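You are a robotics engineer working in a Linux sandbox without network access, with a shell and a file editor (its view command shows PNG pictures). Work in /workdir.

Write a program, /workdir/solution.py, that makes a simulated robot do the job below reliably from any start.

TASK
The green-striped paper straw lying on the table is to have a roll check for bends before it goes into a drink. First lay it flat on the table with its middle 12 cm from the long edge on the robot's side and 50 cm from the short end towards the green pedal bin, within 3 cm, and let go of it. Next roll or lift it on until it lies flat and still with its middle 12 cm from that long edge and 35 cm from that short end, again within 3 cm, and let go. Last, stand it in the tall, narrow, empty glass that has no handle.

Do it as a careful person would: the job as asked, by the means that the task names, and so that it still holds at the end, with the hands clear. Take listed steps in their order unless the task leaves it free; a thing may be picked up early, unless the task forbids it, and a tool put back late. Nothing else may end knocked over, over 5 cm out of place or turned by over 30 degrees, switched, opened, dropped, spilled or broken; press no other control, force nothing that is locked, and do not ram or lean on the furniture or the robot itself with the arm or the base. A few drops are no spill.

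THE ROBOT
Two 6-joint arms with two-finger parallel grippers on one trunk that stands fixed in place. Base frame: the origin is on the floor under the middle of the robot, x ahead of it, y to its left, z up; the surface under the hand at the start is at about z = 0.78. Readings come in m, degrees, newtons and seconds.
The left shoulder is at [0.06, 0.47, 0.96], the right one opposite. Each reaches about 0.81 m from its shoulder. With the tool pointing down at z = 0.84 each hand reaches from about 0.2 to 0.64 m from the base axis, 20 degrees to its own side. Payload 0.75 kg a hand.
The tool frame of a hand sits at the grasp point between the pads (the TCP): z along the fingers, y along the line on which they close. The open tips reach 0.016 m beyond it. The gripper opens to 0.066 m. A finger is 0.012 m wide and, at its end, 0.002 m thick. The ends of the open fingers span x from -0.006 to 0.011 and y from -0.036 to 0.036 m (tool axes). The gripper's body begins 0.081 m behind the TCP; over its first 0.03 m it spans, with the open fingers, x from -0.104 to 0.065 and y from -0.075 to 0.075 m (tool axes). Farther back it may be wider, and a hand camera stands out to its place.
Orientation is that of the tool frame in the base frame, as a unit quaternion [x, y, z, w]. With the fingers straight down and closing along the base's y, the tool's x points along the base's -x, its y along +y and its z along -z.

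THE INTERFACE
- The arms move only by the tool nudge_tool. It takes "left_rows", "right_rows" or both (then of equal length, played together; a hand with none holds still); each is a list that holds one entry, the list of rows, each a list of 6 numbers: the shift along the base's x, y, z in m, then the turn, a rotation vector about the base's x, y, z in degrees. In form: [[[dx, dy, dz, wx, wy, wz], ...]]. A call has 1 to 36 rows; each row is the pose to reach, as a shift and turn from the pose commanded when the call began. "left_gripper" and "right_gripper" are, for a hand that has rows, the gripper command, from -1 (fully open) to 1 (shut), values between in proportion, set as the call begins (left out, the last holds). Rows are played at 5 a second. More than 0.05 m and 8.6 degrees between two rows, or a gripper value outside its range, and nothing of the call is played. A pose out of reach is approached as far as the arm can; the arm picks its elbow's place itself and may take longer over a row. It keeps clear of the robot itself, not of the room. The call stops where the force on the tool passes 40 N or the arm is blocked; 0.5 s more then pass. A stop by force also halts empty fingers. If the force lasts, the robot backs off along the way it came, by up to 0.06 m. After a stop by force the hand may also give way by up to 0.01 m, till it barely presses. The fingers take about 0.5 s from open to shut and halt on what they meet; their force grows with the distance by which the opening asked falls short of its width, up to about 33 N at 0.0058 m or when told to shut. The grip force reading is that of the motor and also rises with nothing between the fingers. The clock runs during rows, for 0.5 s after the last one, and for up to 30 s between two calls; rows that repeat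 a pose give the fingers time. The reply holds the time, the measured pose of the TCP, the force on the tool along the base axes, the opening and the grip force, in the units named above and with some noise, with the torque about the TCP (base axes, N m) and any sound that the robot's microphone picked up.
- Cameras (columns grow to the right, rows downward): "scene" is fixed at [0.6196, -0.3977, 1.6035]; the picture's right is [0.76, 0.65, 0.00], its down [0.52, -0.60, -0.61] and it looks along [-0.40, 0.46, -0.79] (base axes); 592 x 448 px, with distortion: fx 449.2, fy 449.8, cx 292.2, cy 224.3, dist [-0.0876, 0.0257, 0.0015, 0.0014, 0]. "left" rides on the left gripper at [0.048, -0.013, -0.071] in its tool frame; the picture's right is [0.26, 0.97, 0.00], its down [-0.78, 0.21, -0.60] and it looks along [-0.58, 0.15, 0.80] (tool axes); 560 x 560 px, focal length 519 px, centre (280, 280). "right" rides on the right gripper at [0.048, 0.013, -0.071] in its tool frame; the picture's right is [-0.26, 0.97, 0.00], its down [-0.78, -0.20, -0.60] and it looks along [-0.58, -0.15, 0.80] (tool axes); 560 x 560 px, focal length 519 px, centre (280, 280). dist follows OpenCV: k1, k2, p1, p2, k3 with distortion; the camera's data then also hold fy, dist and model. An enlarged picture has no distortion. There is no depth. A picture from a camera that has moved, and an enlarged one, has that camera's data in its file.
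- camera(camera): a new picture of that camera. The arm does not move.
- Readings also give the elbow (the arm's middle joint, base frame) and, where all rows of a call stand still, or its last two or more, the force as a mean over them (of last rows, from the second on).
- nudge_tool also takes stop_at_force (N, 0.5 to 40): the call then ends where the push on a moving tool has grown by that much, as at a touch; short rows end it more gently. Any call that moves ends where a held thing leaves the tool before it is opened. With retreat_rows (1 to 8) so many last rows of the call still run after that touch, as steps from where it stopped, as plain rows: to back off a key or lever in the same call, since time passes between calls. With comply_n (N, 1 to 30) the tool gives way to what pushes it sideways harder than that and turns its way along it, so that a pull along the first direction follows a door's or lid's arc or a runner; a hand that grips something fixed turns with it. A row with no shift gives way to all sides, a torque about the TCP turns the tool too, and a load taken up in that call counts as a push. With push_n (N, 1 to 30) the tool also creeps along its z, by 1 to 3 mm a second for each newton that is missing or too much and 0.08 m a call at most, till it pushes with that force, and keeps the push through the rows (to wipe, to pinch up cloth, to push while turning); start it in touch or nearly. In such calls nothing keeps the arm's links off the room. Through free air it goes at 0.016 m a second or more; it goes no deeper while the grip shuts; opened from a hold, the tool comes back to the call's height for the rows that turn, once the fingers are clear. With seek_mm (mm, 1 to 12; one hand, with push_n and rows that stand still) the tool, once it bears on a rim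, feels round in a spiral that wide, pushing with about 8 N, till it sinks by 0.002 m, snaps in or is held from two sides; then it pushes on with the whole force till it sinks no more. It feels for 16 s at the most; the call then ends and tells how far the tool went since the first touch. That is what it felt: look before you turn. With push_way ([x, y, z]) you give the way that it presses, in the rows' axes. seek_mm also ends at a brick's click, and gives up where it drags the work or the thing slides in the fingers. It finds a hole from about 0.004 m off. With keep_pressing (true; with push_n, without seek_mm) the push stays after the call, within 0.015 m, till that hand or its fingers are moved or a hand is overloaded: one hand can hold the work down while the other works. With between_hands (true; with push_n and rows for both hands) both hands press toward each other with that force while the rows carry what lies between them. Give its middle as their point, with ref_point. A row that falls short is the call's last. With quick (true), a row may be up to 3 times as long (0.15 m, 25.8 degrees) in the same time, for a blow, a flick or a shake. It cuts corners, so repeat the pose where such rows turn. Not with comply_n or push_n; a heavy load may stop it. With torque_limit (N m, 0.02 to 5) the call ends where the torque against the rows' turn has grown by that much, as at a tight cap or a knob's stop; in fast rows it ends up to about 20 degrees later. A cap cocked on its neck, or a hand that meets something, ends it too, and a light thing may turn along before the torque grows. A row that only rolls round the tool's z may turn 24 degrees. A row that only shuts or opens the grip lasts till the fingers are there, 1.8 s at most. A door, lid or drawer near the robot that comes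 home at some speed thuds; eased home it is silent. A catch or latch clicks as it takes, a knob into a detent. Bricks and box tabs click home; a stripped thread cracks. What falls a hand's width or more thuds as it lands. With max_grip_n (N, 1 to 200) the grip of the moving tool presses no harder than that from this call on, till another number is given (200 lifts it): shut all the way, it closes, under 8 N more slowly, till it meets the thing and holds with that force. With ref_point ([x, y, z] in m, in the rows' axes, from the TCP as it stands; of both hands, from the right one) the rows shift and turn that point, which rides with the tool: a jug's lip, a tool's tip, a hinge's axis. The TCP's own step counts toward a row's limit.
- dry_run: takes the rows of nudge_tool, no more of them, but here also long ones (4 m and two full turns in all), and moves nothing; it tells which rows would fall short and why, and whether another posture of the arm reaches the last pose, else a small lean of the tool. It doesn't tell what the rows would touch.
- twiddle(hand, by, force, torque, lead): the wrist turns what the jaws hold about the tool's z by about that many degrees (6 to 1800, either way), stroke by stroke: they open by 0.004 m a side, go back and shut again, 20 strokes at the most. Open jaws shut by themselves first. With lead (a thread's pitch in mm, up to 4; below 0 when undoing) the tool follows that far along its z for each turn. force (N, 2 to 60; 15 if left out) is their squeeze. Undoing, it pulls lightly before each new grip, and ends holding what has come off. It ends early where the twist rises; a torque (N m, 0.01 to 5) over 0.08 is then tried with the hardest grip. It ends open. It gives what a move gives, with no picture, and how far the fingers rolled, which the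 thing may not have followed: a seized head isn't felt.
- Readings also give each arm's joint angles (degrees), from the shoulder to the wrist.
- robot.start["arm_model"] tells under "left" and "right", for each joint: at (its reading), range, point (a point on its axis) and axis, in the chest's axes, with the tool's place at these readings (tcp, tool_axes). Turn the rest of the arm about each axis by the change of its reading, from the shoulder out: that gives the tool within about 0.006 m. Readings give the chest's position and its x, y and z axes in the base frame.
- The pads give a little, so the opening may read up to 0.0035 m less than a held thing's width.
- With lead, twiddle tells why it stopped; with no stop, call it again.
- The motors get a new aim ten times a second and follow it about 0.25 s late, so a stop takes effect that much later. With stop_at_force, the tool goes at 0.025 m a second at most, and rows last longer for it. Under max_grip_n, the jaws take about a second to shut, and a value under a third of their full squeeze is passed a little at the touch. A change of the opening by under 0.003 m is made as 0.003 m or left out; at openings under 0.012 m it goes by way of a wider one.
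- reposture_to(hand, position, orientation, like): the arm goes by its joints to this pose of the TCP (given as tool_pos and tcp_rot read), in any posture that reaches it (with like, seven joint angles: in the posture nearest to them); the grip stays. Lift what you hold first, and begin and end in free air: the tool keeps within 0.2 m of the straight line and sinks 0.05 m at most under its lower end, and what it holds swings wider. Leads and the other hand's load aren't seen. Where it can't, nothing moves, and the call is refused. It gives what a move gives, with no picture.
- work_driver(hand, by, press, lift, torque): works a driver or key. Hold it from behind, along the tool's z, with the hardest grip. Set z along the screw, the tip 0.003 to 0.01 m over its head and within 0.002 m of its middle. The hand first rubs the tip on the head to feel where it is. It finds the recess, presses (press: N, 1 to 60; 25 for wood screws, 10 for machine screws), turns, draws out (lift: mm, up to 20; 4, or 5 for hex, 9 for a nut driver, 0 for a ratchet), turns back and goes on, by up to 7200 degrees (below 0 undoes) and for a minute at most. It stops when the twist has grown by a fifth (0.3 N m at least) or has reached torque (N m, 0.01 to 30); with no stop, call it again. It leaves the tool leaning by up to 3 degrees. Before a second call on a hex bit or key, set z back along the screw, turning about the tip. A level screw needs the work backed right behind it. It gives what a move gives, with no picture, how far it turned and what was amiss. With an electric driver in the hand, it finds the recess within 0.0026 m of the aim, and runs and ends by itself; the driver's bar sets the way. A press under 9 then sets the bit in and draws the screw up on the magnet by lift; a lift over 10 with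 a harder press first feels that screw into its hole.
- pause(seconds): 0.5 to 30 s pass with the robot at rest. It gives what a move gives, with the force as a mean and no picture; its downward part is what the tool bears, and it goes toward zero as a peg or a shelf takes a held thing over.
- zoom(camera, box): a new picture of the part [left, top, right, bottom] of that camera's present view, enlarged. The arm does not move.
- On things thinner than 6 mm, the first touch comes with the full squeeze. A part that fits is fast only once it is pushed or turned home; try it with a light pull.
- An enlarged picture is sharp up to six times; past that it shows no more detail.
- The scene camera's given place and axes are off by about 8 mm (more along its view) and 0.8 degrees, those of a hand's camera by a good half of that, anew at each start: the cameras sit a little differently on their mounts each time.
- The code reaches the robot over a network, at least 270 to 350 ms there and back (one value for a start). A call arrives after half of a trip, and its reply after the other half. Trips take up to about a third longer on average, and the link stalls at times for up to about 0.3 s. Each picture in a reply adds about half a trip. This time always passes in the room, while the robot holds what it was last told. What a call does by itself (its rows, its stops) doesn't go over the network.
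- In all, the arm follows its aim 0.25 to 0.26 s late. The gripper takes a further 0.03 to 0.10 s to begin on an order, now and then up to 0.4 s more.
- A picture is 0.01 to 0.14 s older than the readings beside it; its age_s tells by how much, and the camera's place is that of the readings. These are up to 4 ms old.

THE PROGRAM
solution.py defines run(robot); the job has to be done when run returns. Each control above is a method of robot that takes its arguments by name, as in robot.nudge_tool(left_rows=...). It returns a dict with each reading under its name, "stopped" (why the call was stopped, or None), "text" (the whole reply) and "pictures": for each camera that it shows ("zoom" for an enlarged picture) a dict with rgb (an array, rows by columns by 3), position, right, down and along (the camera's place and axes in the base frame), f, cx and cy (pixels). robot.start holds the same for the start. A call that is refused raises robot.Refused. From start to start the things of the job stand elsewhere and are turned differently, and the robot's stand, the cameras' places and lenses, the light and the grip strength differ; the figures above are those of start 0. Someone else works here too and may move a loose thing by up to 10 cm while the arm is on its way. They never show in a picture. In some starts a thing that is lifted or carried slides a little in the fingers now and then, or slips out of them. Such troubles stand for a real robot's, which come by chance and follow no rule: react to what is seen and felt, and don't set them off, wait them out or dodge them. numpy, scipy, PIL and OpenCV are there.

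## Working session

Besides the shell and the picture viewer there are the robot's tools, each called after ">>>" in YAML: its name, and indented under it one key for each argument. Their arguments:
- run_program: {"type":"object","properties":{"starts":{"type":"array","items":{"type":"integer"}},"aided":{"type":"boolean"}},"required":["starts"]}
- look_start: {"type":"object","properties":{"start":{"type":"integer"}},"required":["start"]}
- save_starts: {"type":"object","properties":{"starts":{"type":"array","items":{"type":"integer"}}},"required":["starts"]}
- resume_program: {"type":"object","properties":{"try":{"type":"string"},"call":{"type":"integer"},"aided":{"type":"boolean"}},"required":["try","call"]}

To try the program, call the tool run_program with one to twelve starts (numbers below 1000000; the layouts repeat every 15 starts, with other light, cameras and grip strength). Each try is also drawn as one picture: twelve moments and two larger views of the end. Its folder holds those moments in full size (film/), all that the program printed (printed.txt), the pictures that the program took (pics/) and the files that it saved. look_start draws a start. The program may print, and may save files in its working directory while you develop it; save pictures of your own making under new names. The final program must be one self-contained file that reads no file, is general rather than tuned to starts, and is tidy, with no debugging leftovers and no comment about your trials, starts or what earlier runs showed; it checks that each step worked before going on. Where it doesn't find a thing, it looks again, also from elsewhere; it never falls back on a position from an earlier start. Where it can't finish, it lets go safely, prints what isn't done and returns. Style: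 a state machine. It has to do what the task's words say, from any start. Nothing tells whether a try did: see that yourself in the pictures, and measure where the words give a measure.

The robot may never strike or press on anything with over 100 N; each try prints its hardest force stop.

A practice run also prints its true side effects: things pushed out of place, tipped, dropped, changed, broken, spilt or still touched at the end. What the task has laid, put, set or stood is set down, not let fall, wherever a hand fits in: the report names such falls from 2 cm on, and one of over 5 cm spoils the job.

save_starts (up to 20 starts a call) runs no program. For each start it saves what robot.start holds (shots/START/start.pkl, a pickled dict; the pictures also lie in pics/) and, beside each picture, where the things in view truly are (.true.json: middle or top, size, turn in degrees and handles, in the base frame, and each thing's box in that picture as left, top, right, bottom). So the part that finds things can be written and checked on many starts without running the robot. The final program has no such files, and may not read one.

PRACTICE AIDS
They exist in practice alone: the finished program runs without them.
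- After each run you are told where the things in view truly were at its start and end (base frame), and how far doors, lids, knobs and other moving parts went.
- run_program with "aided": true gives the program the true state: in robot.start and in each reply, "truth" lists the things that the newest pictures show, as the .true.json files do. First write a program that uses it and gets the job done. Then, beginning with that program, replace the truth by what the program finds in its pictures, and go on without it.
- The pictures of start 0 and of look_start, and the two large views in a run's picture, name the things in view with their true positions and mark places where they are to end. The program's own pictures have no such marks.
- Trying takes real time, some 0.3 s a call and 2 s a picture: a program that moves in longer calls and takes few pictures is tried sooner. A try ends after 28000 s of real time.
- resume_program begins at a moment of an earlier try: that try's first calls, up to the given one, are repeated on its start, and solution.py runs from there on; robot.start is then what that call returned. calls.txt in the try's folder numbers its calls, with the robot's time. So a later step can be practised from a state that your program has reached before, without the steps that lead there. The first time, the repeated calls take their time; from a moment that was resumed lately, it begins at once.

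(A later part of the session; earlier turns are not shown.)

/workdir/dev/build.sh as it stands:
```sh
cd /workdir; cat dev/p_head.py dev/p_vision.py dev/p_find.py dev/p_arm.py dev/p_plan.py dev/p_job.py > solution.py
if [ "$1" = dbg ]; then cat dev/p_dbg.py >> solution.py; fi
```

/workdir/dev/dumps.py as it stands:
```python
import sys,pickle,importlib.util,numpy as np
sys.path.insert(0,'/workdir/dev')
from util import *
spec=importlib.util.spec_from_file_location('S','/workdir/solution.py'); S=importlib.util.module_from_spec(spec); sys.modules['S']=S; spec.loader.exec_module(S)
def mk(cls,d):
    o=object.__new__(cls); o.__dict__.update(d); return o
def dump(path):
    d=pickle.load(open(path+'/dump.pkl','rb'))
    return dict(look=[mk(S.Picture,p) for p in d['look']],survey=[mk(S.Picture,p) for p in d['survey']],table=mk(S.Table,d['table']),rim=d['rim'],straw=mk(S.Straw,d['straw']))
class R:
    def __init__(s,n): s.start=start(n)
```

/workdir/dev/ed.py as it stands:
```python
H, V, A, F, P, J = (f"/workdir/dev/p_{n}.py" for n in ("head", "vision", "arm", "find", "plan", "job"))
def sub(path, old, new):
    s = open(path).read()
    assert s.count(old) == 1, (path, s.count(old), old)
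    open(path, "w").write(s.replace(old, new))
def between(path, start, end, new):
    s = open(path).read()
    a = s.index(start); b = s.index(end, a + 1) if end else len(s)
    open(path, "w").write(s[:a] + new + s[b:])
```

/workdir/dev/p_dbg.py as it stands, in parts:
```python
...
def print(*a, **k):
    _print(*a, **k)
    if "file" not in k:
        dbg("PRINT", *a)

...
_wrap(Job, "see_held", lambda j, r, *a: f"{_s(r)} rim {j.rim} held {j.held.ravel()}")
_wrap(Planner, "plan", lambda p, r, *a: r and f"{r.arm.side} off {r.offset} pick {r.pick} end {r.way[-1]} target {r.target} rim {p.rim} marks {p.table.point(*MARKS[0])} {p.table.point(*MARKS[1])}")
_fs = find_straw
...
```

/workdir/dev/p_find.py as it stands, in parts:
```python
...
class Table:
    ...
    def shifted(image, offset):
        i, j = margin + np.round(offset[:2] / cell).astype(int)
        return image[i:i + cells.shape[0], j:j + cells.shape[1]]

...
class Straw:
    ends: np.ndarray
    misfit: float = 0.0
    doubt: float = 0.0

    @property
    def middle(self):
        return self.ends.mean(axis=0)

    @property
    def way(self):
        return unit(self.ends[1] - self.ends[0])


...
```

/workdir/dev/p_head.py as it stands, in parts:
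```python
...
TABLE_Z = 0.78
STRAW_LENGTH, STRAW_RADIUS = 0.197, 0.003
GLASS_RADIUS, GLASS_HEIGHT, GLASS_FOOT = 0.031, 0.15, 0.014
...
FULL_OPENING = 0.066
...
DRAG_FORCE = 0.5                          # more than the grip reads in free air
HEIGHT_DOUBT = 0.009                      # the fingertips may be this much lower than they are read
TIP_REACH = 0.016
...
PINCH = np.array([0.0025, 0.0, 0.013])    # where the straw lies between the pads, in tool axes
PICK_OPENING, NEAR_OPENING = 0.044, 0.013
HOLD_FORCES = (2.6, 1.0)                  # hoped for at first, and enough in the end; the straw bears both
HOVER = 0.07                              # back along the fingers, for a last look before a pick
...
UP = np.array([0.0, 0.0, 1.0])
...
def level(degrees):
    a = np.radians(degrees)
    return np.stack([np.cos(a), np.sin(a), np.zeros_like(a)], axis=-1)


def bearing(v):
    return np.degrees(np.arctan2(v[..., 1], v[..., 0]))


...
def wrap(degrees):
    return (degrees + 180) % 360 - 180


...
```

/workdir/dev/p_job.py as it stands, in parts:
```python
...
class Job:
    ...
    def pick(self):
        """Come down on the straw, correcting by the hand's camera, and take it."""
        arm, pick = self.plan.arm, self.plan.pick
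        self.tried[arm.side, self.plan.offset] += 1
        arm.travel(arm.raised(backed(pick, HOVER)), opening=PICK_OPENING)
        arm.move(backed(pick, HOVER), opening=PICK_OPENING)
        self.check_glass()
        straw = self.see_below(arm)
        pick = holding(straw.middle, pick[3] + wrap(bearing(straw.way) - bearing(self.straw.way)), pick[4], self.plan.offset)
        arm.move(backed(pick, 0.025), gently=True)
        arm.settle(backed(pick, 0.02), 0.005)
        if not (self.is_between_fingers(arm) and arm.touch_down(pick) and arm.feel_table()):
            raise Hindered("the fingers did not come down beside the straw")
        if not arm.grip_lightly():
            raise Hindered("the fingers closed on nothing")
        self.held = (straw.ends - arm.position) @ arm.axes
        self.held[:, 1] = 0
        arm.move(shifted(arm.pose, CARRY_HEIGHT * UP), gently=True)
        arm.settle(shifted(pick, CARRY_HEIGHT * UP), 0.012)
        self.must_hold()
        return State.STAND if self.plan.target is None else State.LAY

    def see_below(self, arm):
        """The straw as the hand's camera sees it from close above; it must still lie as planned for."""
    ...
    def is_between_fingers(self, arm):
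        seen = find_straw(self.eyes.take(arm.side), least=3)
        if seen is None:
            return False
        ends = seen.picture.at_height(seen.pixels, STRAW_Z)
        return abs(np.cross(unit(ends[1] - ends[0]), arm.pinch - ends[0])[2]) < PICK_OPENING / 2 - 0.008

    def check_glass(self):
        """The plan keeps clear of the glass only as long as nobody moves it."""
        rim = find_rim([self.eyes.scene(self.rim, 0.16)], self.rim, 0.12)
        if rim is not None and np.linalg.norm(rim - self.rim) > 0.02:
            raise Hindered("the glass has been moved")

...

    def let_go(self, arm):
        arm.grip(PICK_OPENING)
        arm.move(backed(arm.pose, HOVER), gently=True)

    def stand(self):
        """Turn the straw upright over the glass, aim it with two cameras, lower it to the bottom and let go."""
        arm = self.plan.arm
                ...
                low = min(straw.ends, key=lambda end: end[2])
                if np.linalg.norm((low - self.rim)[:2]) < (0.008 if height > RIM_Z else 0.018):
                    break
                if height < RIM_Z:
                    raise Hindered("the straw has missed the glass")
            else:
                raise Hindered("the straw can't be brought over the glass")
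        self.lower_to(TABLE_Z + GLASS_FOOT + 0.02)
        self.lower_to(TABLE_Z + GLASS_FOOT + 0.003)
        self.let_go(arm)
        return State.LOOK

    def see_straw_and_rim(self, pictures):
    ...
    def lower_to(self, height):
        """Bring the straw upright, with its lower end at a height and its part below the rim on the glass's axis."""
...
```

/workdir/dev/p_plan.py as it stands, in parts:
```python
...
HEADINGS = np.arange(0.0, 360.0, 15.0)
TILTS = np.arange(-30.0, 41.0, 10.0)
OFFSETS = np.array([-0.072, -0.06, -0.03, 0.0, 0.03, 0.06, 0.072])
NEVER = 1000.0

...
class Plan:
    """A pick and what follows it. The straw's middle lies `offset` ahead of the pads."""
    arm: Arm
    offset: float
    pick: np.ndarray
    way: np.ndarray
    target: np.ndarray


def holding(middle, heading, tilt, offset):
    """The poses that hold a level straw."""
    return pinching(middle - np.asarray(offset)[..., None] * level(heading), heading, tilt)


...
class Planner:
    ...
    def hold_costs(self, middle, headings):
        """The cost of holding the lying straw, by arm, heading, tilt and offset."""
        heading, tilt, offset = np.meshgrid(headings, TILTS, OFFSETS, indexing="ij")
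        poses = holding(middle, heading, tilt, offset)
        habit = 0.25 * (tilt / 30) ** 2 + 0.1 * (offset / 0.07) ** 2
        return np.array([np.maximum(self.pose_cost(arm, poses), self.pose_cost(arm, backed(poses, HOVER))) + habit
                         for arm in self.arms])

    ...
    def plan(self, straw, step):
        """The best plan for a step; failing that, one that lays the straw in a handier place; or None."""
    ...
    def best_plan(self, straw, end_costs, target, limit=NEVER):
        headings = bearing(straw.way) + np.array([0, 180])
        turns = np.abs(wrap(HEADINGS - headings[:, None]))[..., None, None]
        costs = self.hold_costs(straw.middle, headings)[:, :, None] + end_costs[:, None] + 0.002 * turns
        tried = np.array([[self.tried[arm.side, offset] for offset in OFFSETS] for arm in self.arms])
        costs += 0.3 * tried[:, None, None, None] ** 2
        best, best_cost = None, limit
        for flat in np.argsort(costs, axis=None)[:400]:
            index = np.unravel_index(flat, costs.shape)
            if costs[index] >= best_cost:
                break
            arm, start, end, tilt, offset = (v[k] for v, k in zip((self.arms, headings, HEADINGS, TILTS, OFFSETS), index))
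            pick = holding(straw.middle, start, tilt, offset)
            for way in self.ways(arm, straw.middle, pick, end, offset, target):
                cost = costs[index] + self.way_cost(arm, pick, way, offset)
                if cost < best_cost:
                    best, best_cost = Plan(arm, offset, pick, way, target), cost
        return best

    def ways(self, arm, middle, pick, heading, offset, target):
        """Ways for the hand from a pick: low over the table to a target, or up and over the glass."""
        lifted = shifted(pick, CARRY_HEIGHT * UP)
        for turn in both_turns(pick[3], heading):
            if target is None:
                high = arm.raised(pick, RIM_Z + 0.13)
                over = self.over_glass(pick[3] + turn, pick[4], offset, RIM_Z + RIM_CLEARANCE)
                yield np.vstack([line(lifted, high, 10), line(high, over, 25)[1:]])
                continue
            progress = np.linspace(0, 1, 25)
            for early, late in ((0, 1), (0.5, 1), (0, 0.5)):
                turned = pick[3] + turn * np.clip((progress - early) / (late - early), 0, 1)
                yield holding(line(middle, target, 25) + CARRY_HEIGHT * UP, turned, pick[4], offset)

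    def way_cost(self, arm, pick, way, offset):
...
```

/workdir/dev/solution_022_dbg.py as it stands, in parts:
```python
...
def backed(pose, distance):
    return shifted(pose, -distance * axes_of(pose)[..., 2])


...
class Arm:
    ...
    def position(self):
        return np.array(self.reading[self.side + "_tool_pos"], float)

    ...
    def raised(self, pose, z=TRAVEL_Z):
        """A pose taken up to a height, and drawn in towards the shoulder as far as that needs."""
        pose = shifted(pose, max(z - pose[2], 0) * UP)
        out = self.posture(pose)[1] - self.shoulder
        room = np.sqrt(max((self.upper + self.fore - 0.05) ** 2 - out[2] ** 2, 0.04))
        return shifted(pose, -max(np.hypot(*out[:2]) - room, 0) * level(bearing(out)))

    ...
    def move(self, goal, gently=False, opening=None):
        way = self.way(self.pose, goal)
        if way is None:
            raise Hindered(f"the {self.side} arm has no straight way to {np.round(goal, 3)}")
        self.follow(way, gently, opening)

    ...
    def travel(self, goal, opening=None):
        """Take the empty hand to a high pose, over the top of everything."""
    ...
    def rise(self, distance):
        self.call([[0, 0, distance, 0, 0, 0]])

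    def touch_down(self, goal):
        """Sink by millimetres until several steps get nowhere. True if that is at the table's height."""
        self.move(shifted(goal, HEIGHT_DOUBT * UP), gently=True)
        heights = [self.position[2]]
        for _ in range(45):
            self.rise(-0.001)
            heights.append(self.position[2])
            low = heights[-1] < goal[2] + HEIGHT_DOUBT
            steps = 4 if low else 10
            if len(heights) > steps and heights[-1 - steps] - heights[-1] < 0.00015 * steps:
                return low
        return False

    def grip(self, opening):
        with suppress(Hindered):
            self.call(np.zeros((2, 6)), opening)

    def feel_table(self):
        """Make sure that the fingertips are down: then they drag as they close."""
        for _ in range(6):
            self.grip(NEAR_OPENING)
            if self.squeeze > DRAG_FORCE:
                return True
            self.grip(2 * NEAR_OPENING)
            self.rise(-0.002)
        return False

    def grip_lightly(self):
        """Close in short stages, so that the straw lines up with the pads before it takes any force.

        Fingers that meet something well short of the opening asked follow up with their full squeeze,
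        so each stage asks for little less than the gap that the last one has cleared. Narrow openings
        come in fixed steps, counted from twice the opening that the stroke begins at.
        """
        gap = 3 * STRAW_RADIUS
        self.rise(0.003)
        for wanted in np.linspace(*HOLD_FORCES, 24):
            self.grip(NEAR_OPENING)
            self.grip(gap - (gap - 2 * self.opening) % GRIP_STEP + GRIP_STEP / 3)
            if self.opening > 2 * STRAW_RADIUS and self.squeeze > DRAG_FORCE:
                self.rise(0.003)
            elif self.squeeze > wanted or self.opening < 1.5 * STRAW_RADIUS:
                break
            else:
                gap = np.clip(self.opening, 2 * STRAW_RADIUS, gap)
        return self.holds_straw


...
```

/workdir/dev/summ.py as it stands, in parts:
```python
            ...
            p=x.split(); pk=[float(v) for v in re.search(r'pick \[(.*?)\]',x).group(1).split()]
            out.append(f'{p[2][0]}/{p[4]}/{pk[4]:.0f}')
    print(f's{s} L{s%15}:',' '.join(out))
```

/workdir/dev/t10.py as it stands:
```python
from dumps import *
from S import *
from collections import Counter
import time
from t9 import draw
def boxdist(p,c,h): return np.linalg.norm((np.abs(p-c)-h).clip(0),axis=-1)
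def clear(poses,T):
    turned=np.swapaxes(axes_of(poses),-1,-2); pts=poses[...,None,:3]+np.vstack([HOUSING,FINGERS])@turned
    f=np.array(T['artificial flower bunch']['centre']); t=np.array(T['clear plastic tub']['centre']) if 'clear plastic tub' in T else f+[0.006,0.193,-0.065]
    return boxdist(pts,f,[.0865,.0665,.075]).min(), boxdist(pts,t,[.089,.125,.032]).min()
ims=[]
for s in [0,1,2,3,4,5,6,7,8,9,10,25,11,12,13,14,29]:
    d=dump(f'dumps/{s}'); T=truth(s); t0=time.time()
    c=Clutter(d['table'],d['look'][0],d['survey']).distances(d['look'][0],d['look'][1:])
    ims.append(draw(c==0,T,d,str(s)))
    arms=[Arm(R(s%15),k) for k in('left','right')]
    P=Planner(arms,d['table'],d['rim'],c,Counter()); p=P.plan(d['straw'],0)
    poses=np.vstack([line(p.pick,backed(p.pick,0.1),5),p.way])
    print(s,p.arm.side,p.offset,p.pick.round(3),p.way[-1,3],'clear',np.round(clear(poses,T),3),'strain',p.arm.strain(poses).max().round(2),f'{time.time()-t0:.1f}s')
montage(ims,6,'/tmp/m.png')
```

```bash
cd /workdir/dev; cat > /tmp/e1.py <<'E'
import sys; sys.path.insert(0,'/workdir/dev')
from ed import *
between(A,"    def touch_down(self, goal):","    def grip(self, opening):",'''    def touch_down(self, goal):
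        """Sink by millimetres until something bears the hand. True if that is at the table's height.

        The joints stick now and then, so a short halt counts only if the push on the tool grows with it.
        """
        self.move(shifted(goal, HEIGHT_DOUBT * UP), gently=True)
        heights, pushes = [self.position[2]], [self.push]
        for _ in range(50):
            self.rise(-0.001)
            heights.append(self.position[2])
            pushes.append(self.push)
            low = heights[-1] < goal[2] + HEIGHT_DOUBT
            steps = 12 if not low else 3 if self.push > np.median(pushes[:5]) + TOUCH_FORCE else 8
            if len(heights) > steps and heights[-1 - steps] - heights[-1] < 0.00015 * steps:
                return low
        return False

''')
between(A,"    def feel_table(self):","    def grip_lightly","")
sub(A,'''    @property
    def holds_straw''','''    @property
    def push(self):
        return self.reading[self.side + "_contact_force"][2]

    @property
    def holds_straw''')
sub(A,'''        gap = 3 * STRAW_RADIUS
        self.rise(0.003)
''','''        gap = 3 * STRAW_RADIUS
        self.grip(NEAR_OPENING)
        self.rise(0.003)
''')
sub(H,"HEIGHT_DOUBT = ","TOUCH_FORCE = 4.0                         # more than the push on the tool drifts in free air\nHEIGHT_DOUBT = ")
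sub(H,"PICK_OPENING, NEAR_OPENING = 0.044, 0.013","PICK_OPENING, LOOSE_OPENING, NEAR_OPENING = 0.044, 0.024, 0.013")
sub(J," and arm.touch_down(pick) and arm.feel_table()):"," and arm.touch_down(pick)):")
sub(J,'''    def let_go(self, arm):
        arm.grip(PICK_OPENING)
        arm.move(backed(arm.pose, HOVER), gently=True)
''','''    def let_go(self, arm):
        """Take the load off the fingertips, so that they don't wedge on the table, then open and back away."""
        arm.rise(0.004)
        arm.grip(LOOSE_OPENING)
        arm.move(backed(arm.pose, HOVER), gently=True)
''')
sub(J,'''        self.lower_to(TABLE_Z + GLASS_FOOT + 0.003)
        self.let_go(arm)
''','''        self.lower_to(TABLE_Z + GLASS_FOOT + 0.003)
        arm.grip(PICK_OPENING)
        arm.move(backed(arm.pose, HOVER), gently=True)
''')
E
python /tmp/e1.py; grep -n "" /workdir/runs/022_start10/dbg.txt | sed -n '60,125p' | cut -c1-220
```

```text
60:[ 42   66.2]   l n=1 d=[ 0.     0.    -0.001  0.     0.     0.   ] g=None -> [0.4913 0.0967 0.7959] h=-91.1 t=29.8 roll=0.3 w=0.044 gf=0.0 F=[-6.1, 5.7, 7.6]  
61:[ 43   67.2]   l n=1 d=[ 0.     0.    -0.001  0.     0.     0.   ] g=None -> [0.4914 0.0967 0.7958] h=-90.9 t=29.9 roll=0.3 w=0.0437 gf=0.2 F=[-5.6, 5.3, 8.6]  
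62:[ 44   68.2]   l n=1 d=[ 0.     0.    -0.001  0.     0.     0.   ] g=None -> [0.4924 0.0965 0.7958] h=-91.0 t=30.0 roll=0.6 w=0.044 gf=0.1 F=[1.4, -0.1, 5.9]  
63:[ 45   69.2]   l n=1 d=[ 0.     0.    -0.001  0.     0.     0.   ] g=None -> [0.4925 0.0965 0.7957] h=-91.0 t=30.1 roll=0.7 w=0.0437 gf=0.0 F=[0.8, 0.4, 7.2]  
64:[ 46   70.2]   l n=1 d=[ 0.     0.    -0.001  0.     0.     0.   ] g=None -> [0.4926 0.0965 0.7957] h=-91.0 t=30.1 roll=0.7 w=0.0437 gf=0.1 F=[0.8, 1.5, 7.8]  
65:[ 47   71.6]   l n=2 d=[0. 0. 0. 0. 0. 0.] g=0.6060606060606061 -> [0.4928 0.0967 0.7946] h=-90.8 t=30.1 roll=0.6 w=0.0126 gf=0.2 F=[-3.1, 3.4, 6.6]  
66:[ 47   71.6]    TRUTH straw [0.492, 0.026, 0.783] -91.0 23 [0.779, 0.787]
67:[ 48   73.0]   l n=2 d=[0. 0. 0. 0. 0. 0.] g=0.21212121212121215 -> [0.491 0.096 0.795] h=-90.9 t=30.2 roll=0.3 w=0.0244 gf=0.1 F=[-2.4, 3.1, 10.1]  
68:[ 49   73.9]   l n=1 d=[ 0.     0.    -0.002  0.     0.     0.   ] g=None -> [0.4909 0.096  0.795 ] h=-90.9 t=30.2 roll=0.3 w=0.0244 gf=0.2 F=[-2.3, 2.7, 12.1]  
69:[ 50   75.3]   l n=2 d=[0. 0. 0. 0. 0. 0.] g=0.6060606060606061 -> [0.4929 0.0964 0.7945] h=-90.9 t=30.5 roll=0.6 w=0.0129 gf=0.0 F=[-0.9, 3.1, 9.7]  
70:[ 51   76.7]   l n=2 d=[0. 0. 0. 0. 0. 0.] g=0.21212121212121215 -> [0.4914 0.0953 0.7949] h=-90.9 t=30.6 roll=0.3 w=0.0246 gf=0.1 F=[-4.3, 4.6, 13.0]  
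71:[ 52   77.7]   l n=1 d=[ 0.     0.    -0.002  0.     0.     0.   ] g=None -> [0.4913 0.0954 0.7948] h=-90.9 t=30.7 roll=0.3 w=0.0246 gf=0.0 F=[-8.3, 7.0, 12.9]  
72:[ 53   79.1]   l n=2 d=[0. 0. 0. 0. 0. 0.] g=0.6060606060606061 -> [0.4936 0.0957 0.7946] h=-90.8 t=30.7 roll=0.8 w=0.0126 gf=0.1 F=[-5.1, 5.3, 9.9]  
73:[ 53   79.1]    TRUTH straw [0.493, 0.026, 0.783] -91.0 23 [0.779, 0.787]
74:[ 54   80.5]   l n=2 d=[0. 0. 0. 0. 0. 0.] g=0.21212121212121215 -> [0.4911 0.0952 0.7948] h=-90.8 t=30.6 roll=0.1 w=0.0241 gf=0.0 F=[-9.3, 8.0, 12.9]  
75:[ 55   81.5]   l n=1 d=[ 0.     0.    -0.002  0.     0.     0.   ] g=None -> [0.4911 0.0952 0.7948] h=-90.8 t=30.6 roll=0.1 w=0.0241 gf=0.1 F=[-13.7, 10.3, 15.7]  
76:[ 56   82.7]   l n=2 d=[0. 0. 0. 0. 0. 0.] g=0.6060606060606061 -> [0.494  0.0953 0.7944] h=-90.6 t=30.7 roll=0.8 w=0.0126 gf=0.0 F=[-9.9, 9.1, 11.1]  
77:[ 57   84.1]   l n=2 d=[0. 0. 0. 0. 0. 0.] g=0.21212121212121215 -> [0.4911 0.0948 0.7948] h=-91.0 t=30.7 roll=0.1 w=0.0241 gf=0.0 F=[-17.6, 12.3, 14.3]  
78:[ 58   85.1]   l n=1 d=[ 0.     0.    -0.002  0.     0.     0.   ] g=None -> [0.4912 0.0947 0.7948] h=-91.2 t=30.8 roll=0.2 w=0.0244 gf=0.0 F=[-7.3, 6.7, 16.1]  
79:[ 59   86.5]   l n=2 d=[0. 0. 0. 0. 0. 0.] g=0.6060606060606061 -> [0.4942 0.0952 0.7946] h=-91.0 t=30.9 roll=0.9 w=0.0129 gf=0.1 F=[-7.6, 6.4, 13.4]  
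80:[ 60   87.7]   l n=2 d=[0. 0. 0. 0. 0. 0.] g=0.21212121212121215 -> [0.4923 0.0942 0.7948] h=-91.1 t=30.9 roll=0.4 w=0.0241 gf=0.0 F=[-11.8, 10.0, 14.9]  
81:[ 61   88.7]   l n=1 d=[ 0.     0.    -0.002  0.     0.     0.   ] g=None -> [0.4923 0.0942 0.7948] h=-91.1 t=30.9 roll=0.4 w=0.0241 gf=0.2 F=[-13.1, 10.9, 17.6]  
82:[ 62   90.1]   l n=2 d=[0. 0. 0. 0. 0. 0.] g=0.6060606060606061 -> [0.4954 0.0946 0.7945] h=-91.0 t=31.0 roll=1.1 w=0.0129 gf=0.0 F=[-10.7, 9.0, 13.4]  
83:[ 62   90.1]    TRUTH straw [0.494, 0.026, 0.783] -92.0 23 [0.779, 0.787]
84:[ 63   91.5]   l n=2 d=[0. 0. 0. 0. 0. 0.] g=0.21212121212121215 -> [0.4923 0.0939 0.7946] h=-91.0 t=30.9 roll=0.4 w=0.0238 gf=0.0 F=[-13.8, 11.9, 18.6]  
85:[ 64   92.5]   l n=1 d=[ 0.     0.    -0.002  0.     0.     0.   ] g=None -> [0.4923 0.0939 0.7946] h=-91.1 t=30.9 roll=0.4 w=0.0238 gf=0.0 F=[-10.9, 9.7, 20.0]  
86:[ 64   92.5] PRINT PICK: the fingers did not come down beside the straw
87:[ 64   92.5] == recover step 0
88:[ 65   93.8]    pause {'seconds': 0.5}
89:[ 66   94.8]   l n=2 d=[0. 0. 0. 0. 0. 0.] g=-0.33333333333333326 -> [0.4893 0.0927 0.7959] h=-90.9 t=30.9 roll=-0.5 w=0.0426 gf=0.0 F=[-7.6, 5.3, 3.0] stopped in row 1 (left hand): the force on the tool passed its li
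90:[ 67   96.4]   l n=4 d=[ 0.001  0.036  0.06  -0.009 -0.508  0.   ] g=None -> [0.4912 0.1269 0.8414] h=-91.0 t=30.7 roll=-0.6 w=0.0314 gf=0.1 F=[16.9, -10.7, -7.0]  
91:[ 67   96.4]    TRUTH woven flower basket [0.654, 0.121, 0.826] -97.0 0 [0.78, 0.873]
92:[ 67   96.4]    TRUTH artificial flower bunch [0.64, 0.115, 0.877] -97.0 0 [0.802, 0.952]
93:[ 68   97.6]    pause {'seconds': 0.5}
94:[ 68   97.6] == look step 0
95:[ 69   99.6]   l n=6 d=[ 0.     0.     0.189 -0.011 -0.567  0.   ] g=None -> [0.4979 0.1245 1.0241] h=-91.2 t=30.3 roll=-0.4 w=0.0314 gf=0.2 F=[-1.1, 0.7, -8.9]  
96:[ 70  102.8]   l n=12 d=[-0.208  0.325  0.056 20.026  4.782 30.793] g=-1.0 -> [0.2917 0.4505 1.1091] h=-60.9 t=11.4 roll=1.8 w=0.0655 gf=0.1 F=[11.4, -1.2, 6.3]  
97:[ 71  102.8]    camera {'camera': 'scene'}
98:[ 72  102.8]    camera {'camera': 'left'}
99:[ 73  102.8]    camera {'camera': 'right'}
100:[ 74  102.8]    zoom {'camera': 'scene', 'box': [61, 219, 295, 396]}
101:[ 74  102.8]      straw in left None
102:[ 74  102.8]      straw in right None
103:[ 75  102.8]    zoom {'camera': 'scene', 'box': [164, 216, 377, 377]}
104:[ 75  102.8]      straw in scene (22, [1, 1], [197.0, 303.0, 397.0, 153.0])
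105:[ 75  102.8]      lying mid [0.4917 0.0246 0.783 ] way [ 0.0351  0.9994 -0.0001] misfit 0.0001 doubt 0.0024
106:[ 76  108.3]   r n=8 d=[  0.03    0.267   0.033  -2.35    1.018 -10.164] g=None -> [ 0.3183 -0.1832  1.1103] h=50.3 t=7.2 roll=-0.3 w=0.0661 gf=0.0 F=[-10.3, -11.9, -11.2]  
107:[ 77  108.3]    camera {'camera': 'right'}
108:[ 77  108.3]      straw in right (22, [1, 1], [270.0, 200.0, 413.0, 301.0])
109:[ 77  108.3]      lying mid [0.4913 0.0253 0.783 ] way [ 0.0353  0.9994 -0.0002] misfit 0.0005 doubt 0.0018
110:[ 77  108.3] -- explain [('scene', 22, [1, 1]), ('right', 22, [1, 1])] mid [0.4913 0.0253 0.783 ] way [ 0.0353  0.9994 -0.0002] misfit 0.0005 doubt 0.0018 cpu 0.0
111:[ 78  110.0]   l n=1 d=[-0.002 -0.001 -0.029  0.31   2.196  0.964] g=-1.0 -> [0.2867 0.4528 1.0825] h=-59.8 t=9.7 roll=0.2 w=0.0655 gf=0.1 F=[10.0, 2.3, 7.5]  
112:[ 79  112.4]   r n=8 d=[-0.028 -0.267 -0.03   2.498 -1.331  9.723] g=-1.0 -> [ 0.2932 -0.4477  1.0808] h=59.8 t=10.1 roll=0.5 w=0.0661 gf=0.1 F=[13.0, 0.1, 6.0]  
113:[ 79  112.4] -- plan left off -0.072 pick [  0.4941   0.104    0.7943  87.9758 -20.    ] end [  0.3915   0.1224   0.8244  75.     -20.    ] target [0.3711 0.0463 0.783 ] rim [ 0.4513 -0.1497  0.9281] marks [0.3711 0.
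114:[ 79  112.4] == pick step 0
115:[ 80  118.9]   l n=22 d=[  0.188  -0.312  -0.052  -9.838  38.377 143.558] g=-0.33333333333333326 -> [0.4738 0.1438 1.0258] h=87.5 t=-18.6 roll=1.7 w=0.0434 gf=0.0 F=[-20.1, 12.7, -6.5]  
116:[ 81  120.7]   l n=5 d=[ 0.021 -0.016 -0.166 -1.464 -1.67   0.497] g=-0.33333333333333326 -> [0.4961 0.1251 0.8641] h=87.9 t=-20.4 roll=-0.4 w=0.0434 gf=0.1 F=[0.5, 0.1, 5.6]  
117:[ 82  120.7]    zoom {'camera': 'scene', 'box': [60, 219, 295, 396]}
118:[ 83  120.7]    camera {'camera': 'left'}
119:[ 83  120.7]      straw in left (7, [0, 1], [301.0, -23.0, 231.0, 198.0])
120:[ 83  120.7]      lying mid [0.4894 0.0218 0.783 ] way [ 0.0419  0.9991 -0.0002] misfit 0.0001 doubt 0.0068
121:[ 84  123.1]   l n=3 d=[-0.003 -0.016 -0.046  0.371  0.358 -0.328] g=None -> [0.4904 0.1111 0.8146] h=87.5 t=-19.9 roll=0.2 w=0.0434 gf=0.1 F=[-11.2, 7.6, 4.5]  
122:[ 84  123.1]    TRUTH artificial flower bunch [0.64, 0.105, 0.88] -97.0 22 [0.773, 0.987]
123:[ 84  123.1]    TRUTH woven flower basket [0.672, 0.105, 0.837] -97.0 22 [0.769, 0.906]
124:[ 85  123.1]    camera {'camera': 'left'}
125:[ 85  123.1]      straw in left (7, [0, 1], [299.0, -27.0, 206.0, 266.0])
```

```bash
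cd /workdir/dev; cat > /tmp/e2.py <<'E'
import sys; sys.path.insert(0,'/workdir/dev')
from ed import *
sub(P,"TILTS = np.arange(-30.0, 41.0, 10.0)","TILTS = np.arange(-30.0, 31.0, 10.0)")
sub(P,"NEVER = 1000.0","SWEEPS = np.array([0.0, -0.02, 0.02])\nNEVER = 1000.0")
sub(P,'''    """A pick and what follows it. The straw's middle lies `offset` ahead of the pads."""
    arm: Arm
    offset: float
''','''    """A pick and what follows it. The straw's middle lies `offset` ahead of the pads.

    Where the hand has no room right over the straw it comes down to one side, wide open, and the
    far finger brings the straw in by the vector `sweep` as it closes.
    """
    arm: Arm
    offset: float
    sweep: np.ndarray
''')
between(P,"        costs = self.hold_costs(straw.middle, headings)[:, :, None]","    def ways(",'''        sweeps = SWEEPS[:, None] * level(headings[0] + 90)
        picks = np.array([self.hold_costs(straw.middle + sweep, headings) + sweep.any() for sweep in sweeps])
        tried = np.array([[self.tried[arm.side, offset] for offset in OFFSETS] for arm in self.arms])
        costs = picks[:, :, :, None] + end_costs[:, None] + 0.002 * turns + 0.3 * tried[:, None, None, None] ** 2
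        choices = (sweeps, self.arms, headings, HEADINGS, TILTS, OFFSETS)
        best, best_cost = None, limit
        for flat in np.argsort(costs, axis=None)[:400]:
            index = np.unravel_index(flat, costs.shape)
            if costs[index] >= best_cost:
                break
            sweep, arm, start, end, tilt, offset = (values[k] for values, k in zip(choices, index))
            pick = holding(straw.middle + sweep, start, tilt, offset)
            for way in self.ways(arm, straw.middle + sweep, pick, end, offset, target):
                cost = costs[index] + self.way_cost(arm, pick, way, offset)
                if cost < best_cost:
                    best, best_cost = Plan(arm, offset, sweep, pick, way, target), cost
        return best

''')
sub(J,'''        arm, pick = self.plan.arm, self.plan.pick
        self.tried[arm.side, self.plan.offset] += 1
        arm.travel(arm.raised(backed(pick, HOVER)), opening=PICK_OPENING)
        arm.move(backed(pick, HOVER), opening=PICK_OPENING)
        self.check_glass()
        straw = self.see_below(arm)
        pick = holding(straw.middle, pick[3] + wrap(bearing(straw.way) - bearing(self.straw.way)), pick[4], self.plan.offset)
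''','''        arm, pick, offset, sweep = self.plan.arm, self.plan.pick, self.plan.offset, self.plan.sweep
        opening = FULL_OPENING if sweep.any() else PICK_OPENING
        self.tried[arm.side, offset] += 1
        arm.travel(arm.raised(backed(pick, HOVER)), opening=opening)
        arm.move(backed(pick, HOVER), opening=opening)
        self.check_glass()
        straw = self.see_below(arm)
        pick = holding(straw.middle + sweep, pick[3] + wrap(bearing(straw.way) - bearing(self.straw.way)), pick[4], offset)
''')
sub(J,"< PICK_OPENING / 2 - 0.008","< arm.opening / 2 - 0.007")
sub('/workdir/dev/p_dbg.py',"off {r.offset} pick","off {r.offset} sweep {r.sweep[:2].round(2).tolist()} pick")
sub('/workdir/dev/summ.py',"""out.append(f'{p[2][0]}/{p[4]}/{pk[4]:.0f}')""","""out.append(f'{p[2][0]}/{p[4]}/{pk[4]:.0f}'+('/sw' if '0.02' in x.split('sweep')[-1].split('pick')[0] and 'sweep' in x else ''))""")
sub('/workdir/dev/t10.py',"print(s,p.arm.side,p.offset,","print(s,p.arm.side,p.offset,p.sweep[0].round(2),")
E
python /tmp/e2.py; cd ..; sh dev/build.sh; cd dev; python t10.py
```

```text
0 left -0.072 -0.0 [4.41000e-01 4.70000e-02 7.96000e-01 2.69715e+02 0.00000e+00] 255.0 clear [0.01 0.12] strain 0.99 1.9s
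1 left 0.0 0.0 [  0.436   0.271   0.796 -90.602   0.   ] -90.00000000000003 clear [0.048 0.06 ] strain 0.0 1.2s
2 left 0.03 0.0 [  0.378   0.111   0.796 -90.335  10.   ] -75.00000000000006 clear [0.055 0.063] strain 0.0 1.3s
3 left -0.06 0.0 [  0.452   0.273   0.795  90.029 -10.   ] 75.0 clear [0.041 0.042] strain 0.0 1.2s
4 left 0.0 -0.0 [3.01000e-01 1.07000e-01 7.96000e-01 2.69705e+02 0.00000e+00] 270.0 clear [0.109 0.143] strain 0.0 1.2s
5 left -0.03 0.0 [ 0.44   0.249  0.796 90.072  0.   ] 60.0 clear [0.085 0.102] strain 0.05 1.3s
6 left -0.06 -0.02 [  0.493   0.113   0.794  90.13  -20.   ] 75.00000000000001 clear [0.039 0.045] strain 0.1 1.8s
7 left 0.0 0.0 [  0.416   0.239   0.796 -89.998   0.   ] -90.0 clear [0.067 0.077] strain 0.0 1.2s
8 left 0.072 0.0 [  0.403   0.314   0.796 -89.801  10.   ] -60.00000000000007 clear [0.072 0.042] strain 0.06 1.2s
9 left 0.03 -0.0 [4.21000e-01 1.39000e-01 7.96000e-01 2.70084e+02 1.00000e+01] 270.0 clear [0.062 0.07 ] strain 0.0 1.4s
10 left -0.03 -0.02 [ 4.69000e-01 -3.00000e-03  7.96000e-01  2.69486e+02  2.00000e+01] 270.0 clear [0.012 0.105] strain 0.9 3.4s
25 left -0.072 -0.02 [ 4.72000e-01 -4.30000e-02  7.95000e-01  2.69464e+02  3.00000e+01] 255.0 clear [0.009 0.116] strain 0.99 2.4s
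11 left 0.0 -0.0 [3.19000e-01 2.56000e-01 7.96000e-01 2.69805e+02 0.00000e+00] 270.0 clear [0.11  0.152] strain 0.04 1.3s
12 left 0.03 0.0 [  0.428   0.16    0.796 -89.666  10.   ] -89.99999999999997 clear [0.054 0.063] strain 0.0 1.4s
13 left -0.03 0.0 [  0.5     0.165   0.795  89.773 -10.   ] 75.0 clear [0.033 0.044] strain 0.16 1.5s
14 left 0.072 -0.02 [  0.462   0.198   0.796 -89.587   0.   ] -60.00000000000003 clear [0.021 0.041] strain 0.0 2.5s
29 left -0.072 -0.02 [  0.463   0.206   0.795  90.331 -10.   ] 90.0 clear [0.023 0.034] strain 0.02 1.8s
```

```bash
cd /workdir; sed -i 's/ + sweep.any() for sweep/ + 0.6 * sweep.any() for sweep/' dev/p_plan.py; sh dev/build.sh dbg; cd dev; python t10.py | cut -c1-30 | tr '\n' ';'
```

```text
0 left 0.072 -0.02 [ 0.421  0.;1 left 0.0 0.0 [  0.436   0.27;2 left 0.03 0.0 [  0.378   0.1;3 left -0.06 0.0 [  0.452   0.;4 left 0.0 -0.0 [  0.301   0.1;5 left -0.03 0.0 [ 0.44   0.24;6 left -0.06 -0.02 [  0.493   ;7 left 0.0 0.0 [  0.416   0.23;8 left 0.072 0.0 [  0.403   0.;9 left 0.03 -0.0 [  0.421   0.;10 left -0.03 -0.02 [  0.469  ;25 left -0.072 -0.02 [  0.472 ;11 left 0.0 -0.0 [  0.319   0.;12 left 0.03 0.0 [  0.428   0.;13 left -0.03 0.0 [  0.5     0;14 left 0.072 -0.02 [  0.462  ;29 left -0.072 -0.02 [  0.463 ;
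```

>>> run_program:
  starts: [0,6,10,14,25,29]
  aided: true

```text
start 0: the program ran to its end; ended at 280 s after 212 calls; force stops 0; side effects: none; picture: runs/025_start0/film.png
truly, at the start (base frame, m): paper straw middle [0.44, 0.128, 0.783], turned -90.0 degrees; table front strip top [0.325, 0.35, 0.78], turned -90.0 degrees; tall glass middle [0.35, -0.155, 0.855], turned -70.0 degrees; artificial flower bunch middle [0.594, 0.158, 0.877], turned -90.0 degrees; woven flower basket middle [0.607, 0.165, 0.826], turned -90.0 degrees; clear plastic tub middle [0.6, 0.35, 0.812], turned -88.0 degrees; coconut jelly middle [0.599, 0.35, 0.79]; spoon middle [0.57, -0.092, 0.789], turned -4.0 degrees; teaspoon middle [0.54, -0.262, 0.787], turned 5.0 degrees; dial middle [0.54, -0.362, 0.828], turned to 0.0 degrees (shut 0.0, open 355.0)
truly, at the end (base frame, m): paper straw middle [0.332, -0.149, 0.891], turned -12.0 degrees; table front strip top [0.325, 0.35, 0.78], turned -90.0 degrees; tall glass top [0.35, -0.155, 0.794], turned -70.0 degrees; dial middle [0.54, -0.362, 0.828], turned to 0.0 degrees (shut 0.0, open 355.0); tall glass middle [0.35, -0.155, 0.855], turned -70.0 degrees; kitchen timer middle [0.54, -0.362, 0.797], turned -90.0 degrees; clear plastic tub middle [0.6, 0.35, 0.812], turned -88.0 degrees; coconut jelly middle [0.599, 0.35, 0.79]
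truly, parts that move: dial turns from 0 (shut) to 355 (open) degrees: 0 at the start, 0 to 0 on the way, 0 at the end
Done: the straw lies 12.1 cm from the edge, 49.8 cm from the end.
Done: the straw lies 11.5 cm from the edge, 33.9 cm from the end.
Done: the straw stands in the glass.

start 6: the program ran to its end; ended at 300 s after 216 calls; force stops 0; side effects: none; picture: runs/025_start6/film.png
truly, at the start (base frame, m): paper straw middle [0.516, 0.046, 0.783], turned -90.0 degrees; table front strip top [0.425, 0.3, 0.78], turned -90.0 degrees; tall glass middle [0.417, -0.204, 0.855], turned 27.0 degrees; dial middle [0.64, -0.361, 0.828], turned to 0.0 degrees (shut 0.0, open 355.0); kitchen timer middle [0.64, -0.361, 0.797], turned -90.0 degrees; teaspoon middle [0.64, -0.261, 0.787], turned 5.0 degrees; artificial flower bunch middle [0.694, 0.108, 0.877], turned -90.0 degrees
truly, at the end (base frame, m): paper straw middle [0.423, -0.19, 0.89], turned 58.0 degrees; table front strip top [0.425, 0.3, 0.78], turned -90.0 degrees; tall glass top [0.417, -0.204, 0.794], turned 27.0 degrees; tall glass middle [0.417, -0.204, 0.855], turned 27.0 degrees; dial middle [0.64, -0.361, 0.828], turned to 0.0 degrees (shut 0.0, open 355.0)
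truly, parts that move: dial turns from 0 (shut) to 355 (open) degrees: 0 at the start, 0 to 0 on the way, 0 at the end
Done: the straw lies 11.7 cm from the edge, 50.0 cm from the end.
Done: the straw lies 12.3 cm from the edge, 35.4 cm from the end.
Done: the straw stands in the glass.

start 10: the program ran to its end; ended at 315 s after 248 calls; force stops 0; side effects: none; picture: runs/025_start10/film.png
truly, at the start (base frame, m): paper straw middle [0.492, 0.026, 0.783], turned -90.0 degrees; table front strip top [0.375, 0.3, 0.78], turned -90.0 degrees; tall glass middle [0.454, -0.15, 0.855], turned -110.0 degrees; artificial flower bunch middle [0.644, 0.107, 0.877], turned -90.0 degrees; woven flower basket middle [0.657, 0.115, 0.826], turned -90.0 degrees; clear plastic tub middle [0.65, 0.3, 0.812], turned -88.0 degrees; coconut jelly middle [0.649, 0.3, 0.79]
truly, at the end (base frame, m): paper straw middle [0.448, -0.166, 0.891], turned 58.0 degrees; table front strip top [0.375, 0.3, 0.78], turned -90.0 degrees; tall glass top [0.454, -0.15, 0.794], turned -110.0 degrees; dial middle [0.622, -0.39, 0.828], turned to 0.0 degrees (shut 0.0, open 355.0); tall glass middle [0.454, -0.15, 0.855], turned -110.0 degrees; kitchen timer middle [0.622, -0.39, 0.797], turned -90.0 degrees
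truly, parts that move: dial turns from 0 (shut) to 355 (open) degrees: 0 at the start, 0 to 0 on the way, 0 at the end
Done: the straw lies 12.2 cm from the edge, 49.4 cm from the end.
Done: the straw lies 12.0 cm from the edge, 34.5 cm from the end.
Done: the straw stands in the glass.

start 14: the program ran to its end; ended at 294 s after 217 calls; force stops 0; side effects: none; picture: runs/025_start14/film.png
truly, at the start (base frame, m): paper straw middle [0.485, 0.132, 0.783], turned -90.0 degrees; table front strip top [0.375, 0.3, 0.78], turned -90.0 degrees; tall glass top [0.364, -0.196, 0.794], turned -120.0 degrees; tall glass middle [0.364, -0.196, 0.855], turned -120.0 degrees; dial middle [0.59, -0.34, 0.828], turned to 0.0 degrees (shut 0.0, open 355.0); kitchen timer middle [0.59, -0.34, 0.797], turned -90.0 degrees; teaspoon middle [0.59, -0.24, 0.787], turned 5.0 degrees; artificial flower bunch middle [0.644, 0.108, 0.877], turned -90.0 degrees; bar spoon middle [0.66, -0.195, 0.784], turned -2.0 degrees; spoon middle [0.62, -0.07, 0.789], turned -4.0 degrees; serving spoon middle [0.65, -0.135, 0.791], turned 3.0 degrees; woven flower basket middle [0.657, 0.115, 0.826], turned -90.0 degrees; clear plastic tub middle [0.65, 0.3, 0.812], turned -88.0 degrees; coconut jelly middle [0.649, 0.3, 0.79]
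truly, at the end (base frame, m): paper straw middle [0.372, -0.18, 0.891], turned -110.0 degrees; table front strip top [0.375, 0.3, 0.78], turned -90.0 degrees; tall glass top [0.364, -0.196, 0.794], turned -120.0 degrees; tall glass middle [0.364, -0.196, 0.855], turned -120.0 degrees; dial middle [0.59, -0.34, 0.828], turned to 0.0 degrees (shut 0.0, open 355.0); kitchen timer middle [0.59, -0.34, 0.797], turned -90.0 degrees
truly, parts that move: dial turns from 0 (shut) to 355 (open) degrees: 0 at the start, 0 to 0 on the way, 0 at the end
Done: the straw lies 12.0 cm from the edge, 49.9 cm from the end.
Done: the straw lies 12.2 cm from the edge, 34.7 cm from the end.
Done: the straw stands in the glass.

start 25: the program ran to its end; ended at 356 s after 255 calls; force stops 0; side effects: none; picture: runs/025_start25/film.png
truly, at the start (base frame, m): paper straw middle [0.492, 0.026, 0.783], turned -90.0 degrees; table front strip top [0.375, 0.3, 0.78], turned -90.0 degrees; tall glass middle [0.454, -0.15, 0.855], turned -110.0 degrees; artificial flower bunch middle [0.644, 0.107, 0.877], turned -90.0 degrees; dial middle [0.622, -0.39, 0.828], turned to 0.0 degrees (shut 0.0, open 355.0); teaspoon middle [0.622, -0.29, 0.787], turned 5.0 degrees
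truly, at the end (base frame, m): paper straw middle [0.438, -0.147, 0.891], turned -11.0 degrees; table front strip top [0.375, 0.3, 0.78], turned -90.0 degrees; tall glass top [0.454, -0.15, 0.794], turned -110.0 degrees; tall glass middle [0.454, -0.15, 0.855], turned -110.0 degrees; dial middle [0.622, -0.39, 0.828], turned to 0.0 degrees (shut 0.0, open 355.0); kitchen timer middle [0.622, -0.39, 0.797], turned -90.0 degrees
truly, parts that move: dial turns from 0 (shut) to 355 (open) degrees: 0 at the start, 0 to 0 on the way, 0 at the end
Done: the straw lies 12.4 cm from the edge, 50.3 cm from the end.
Done: the straw lies 12.0 cm from the edge, 34.7 cm from the end.
Done: the straw stands in the glass.

start 29: the program ran to its end; ended at 492 s after 346 calls; force stops 0; side effects: none; picture: runs/025_start29/film.png
truly, at the start (base frame, m): paper straw middle [0.485, 0.132, 0.783], turned -90.0 degrees; table front strip top [0.375, 0.3, 0.78], turned -90.0 degrees; tall glass top [0.364, -0.196, 0.794], turned -120.0 degrees; tall glass middle [0.364, -0.196, 0.855], turned -120.0 degrees; teaspoon middle [0.59, -0.24, 0.787], turned 5.0 degrees; dial middle [0.59, -0.34, 0.828], turned to 0.0 degrees (shut 0.0, open 355.0); kitchen timer middle [0.59, -0.34, 0.797], turned -90.0 degrees; spoon middle [0.62, -0.07, 0.789], turned -4.0 degrees; artificial flower bunch middle [0.644, 0.107, 0.877], turned -90.0 degrees; bar spoon middle [0.66, -0.195, 0.784], turned -2.0 degrees; serving spoon middle [0.65, -0.135, 0.791], turned 3.0 degrees; woven flower basket middle [0.657, 0.115, 0.826], turned -90.0 degrees; clear plastic tub middle [0.65, 0.3, 0.812], turned -88.0 degrees; ice cube middle [0.772, -0.065, 0.796], turned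 -145.0 degrees; coconut jelly middle [0.649, 0.3, 0.79]
truly, at the end (base frame, m): paper straw middle [0.371, -0.181, 0.891], turned -114.0 degrees; table front strip top [0.375, 0.3, 0.78], turned -90.0 degrees; tall glass top [0.364, -0.196, 0.794], turned -120.0 degrees; tall glass middle [0.364, -0.196, 0.855], turned -120.0 degrees; dial middle [0.59, -0.34, 0.828], turned to 0.0 degrees (shut 0.0, open 355.0); kitchen timer middle [0.59, -0.34, 0.797], turned -90.0 degrees
truly, parts that move: dial turns from 0 (shut) to 355 (open) degrees: 0 at the start, 0 to 0 on the way, 0 at the end
PICK: the fingers did not come down beside the straw
Done: the straw lies 11.9 cm from the edge, 50.3 cm from the end.
Done: the straw lies 12.1 cm from the edge, 34.6 cm from the end.
STAND: the glass is not to be seen
Done: the straw stands in the glass.
```

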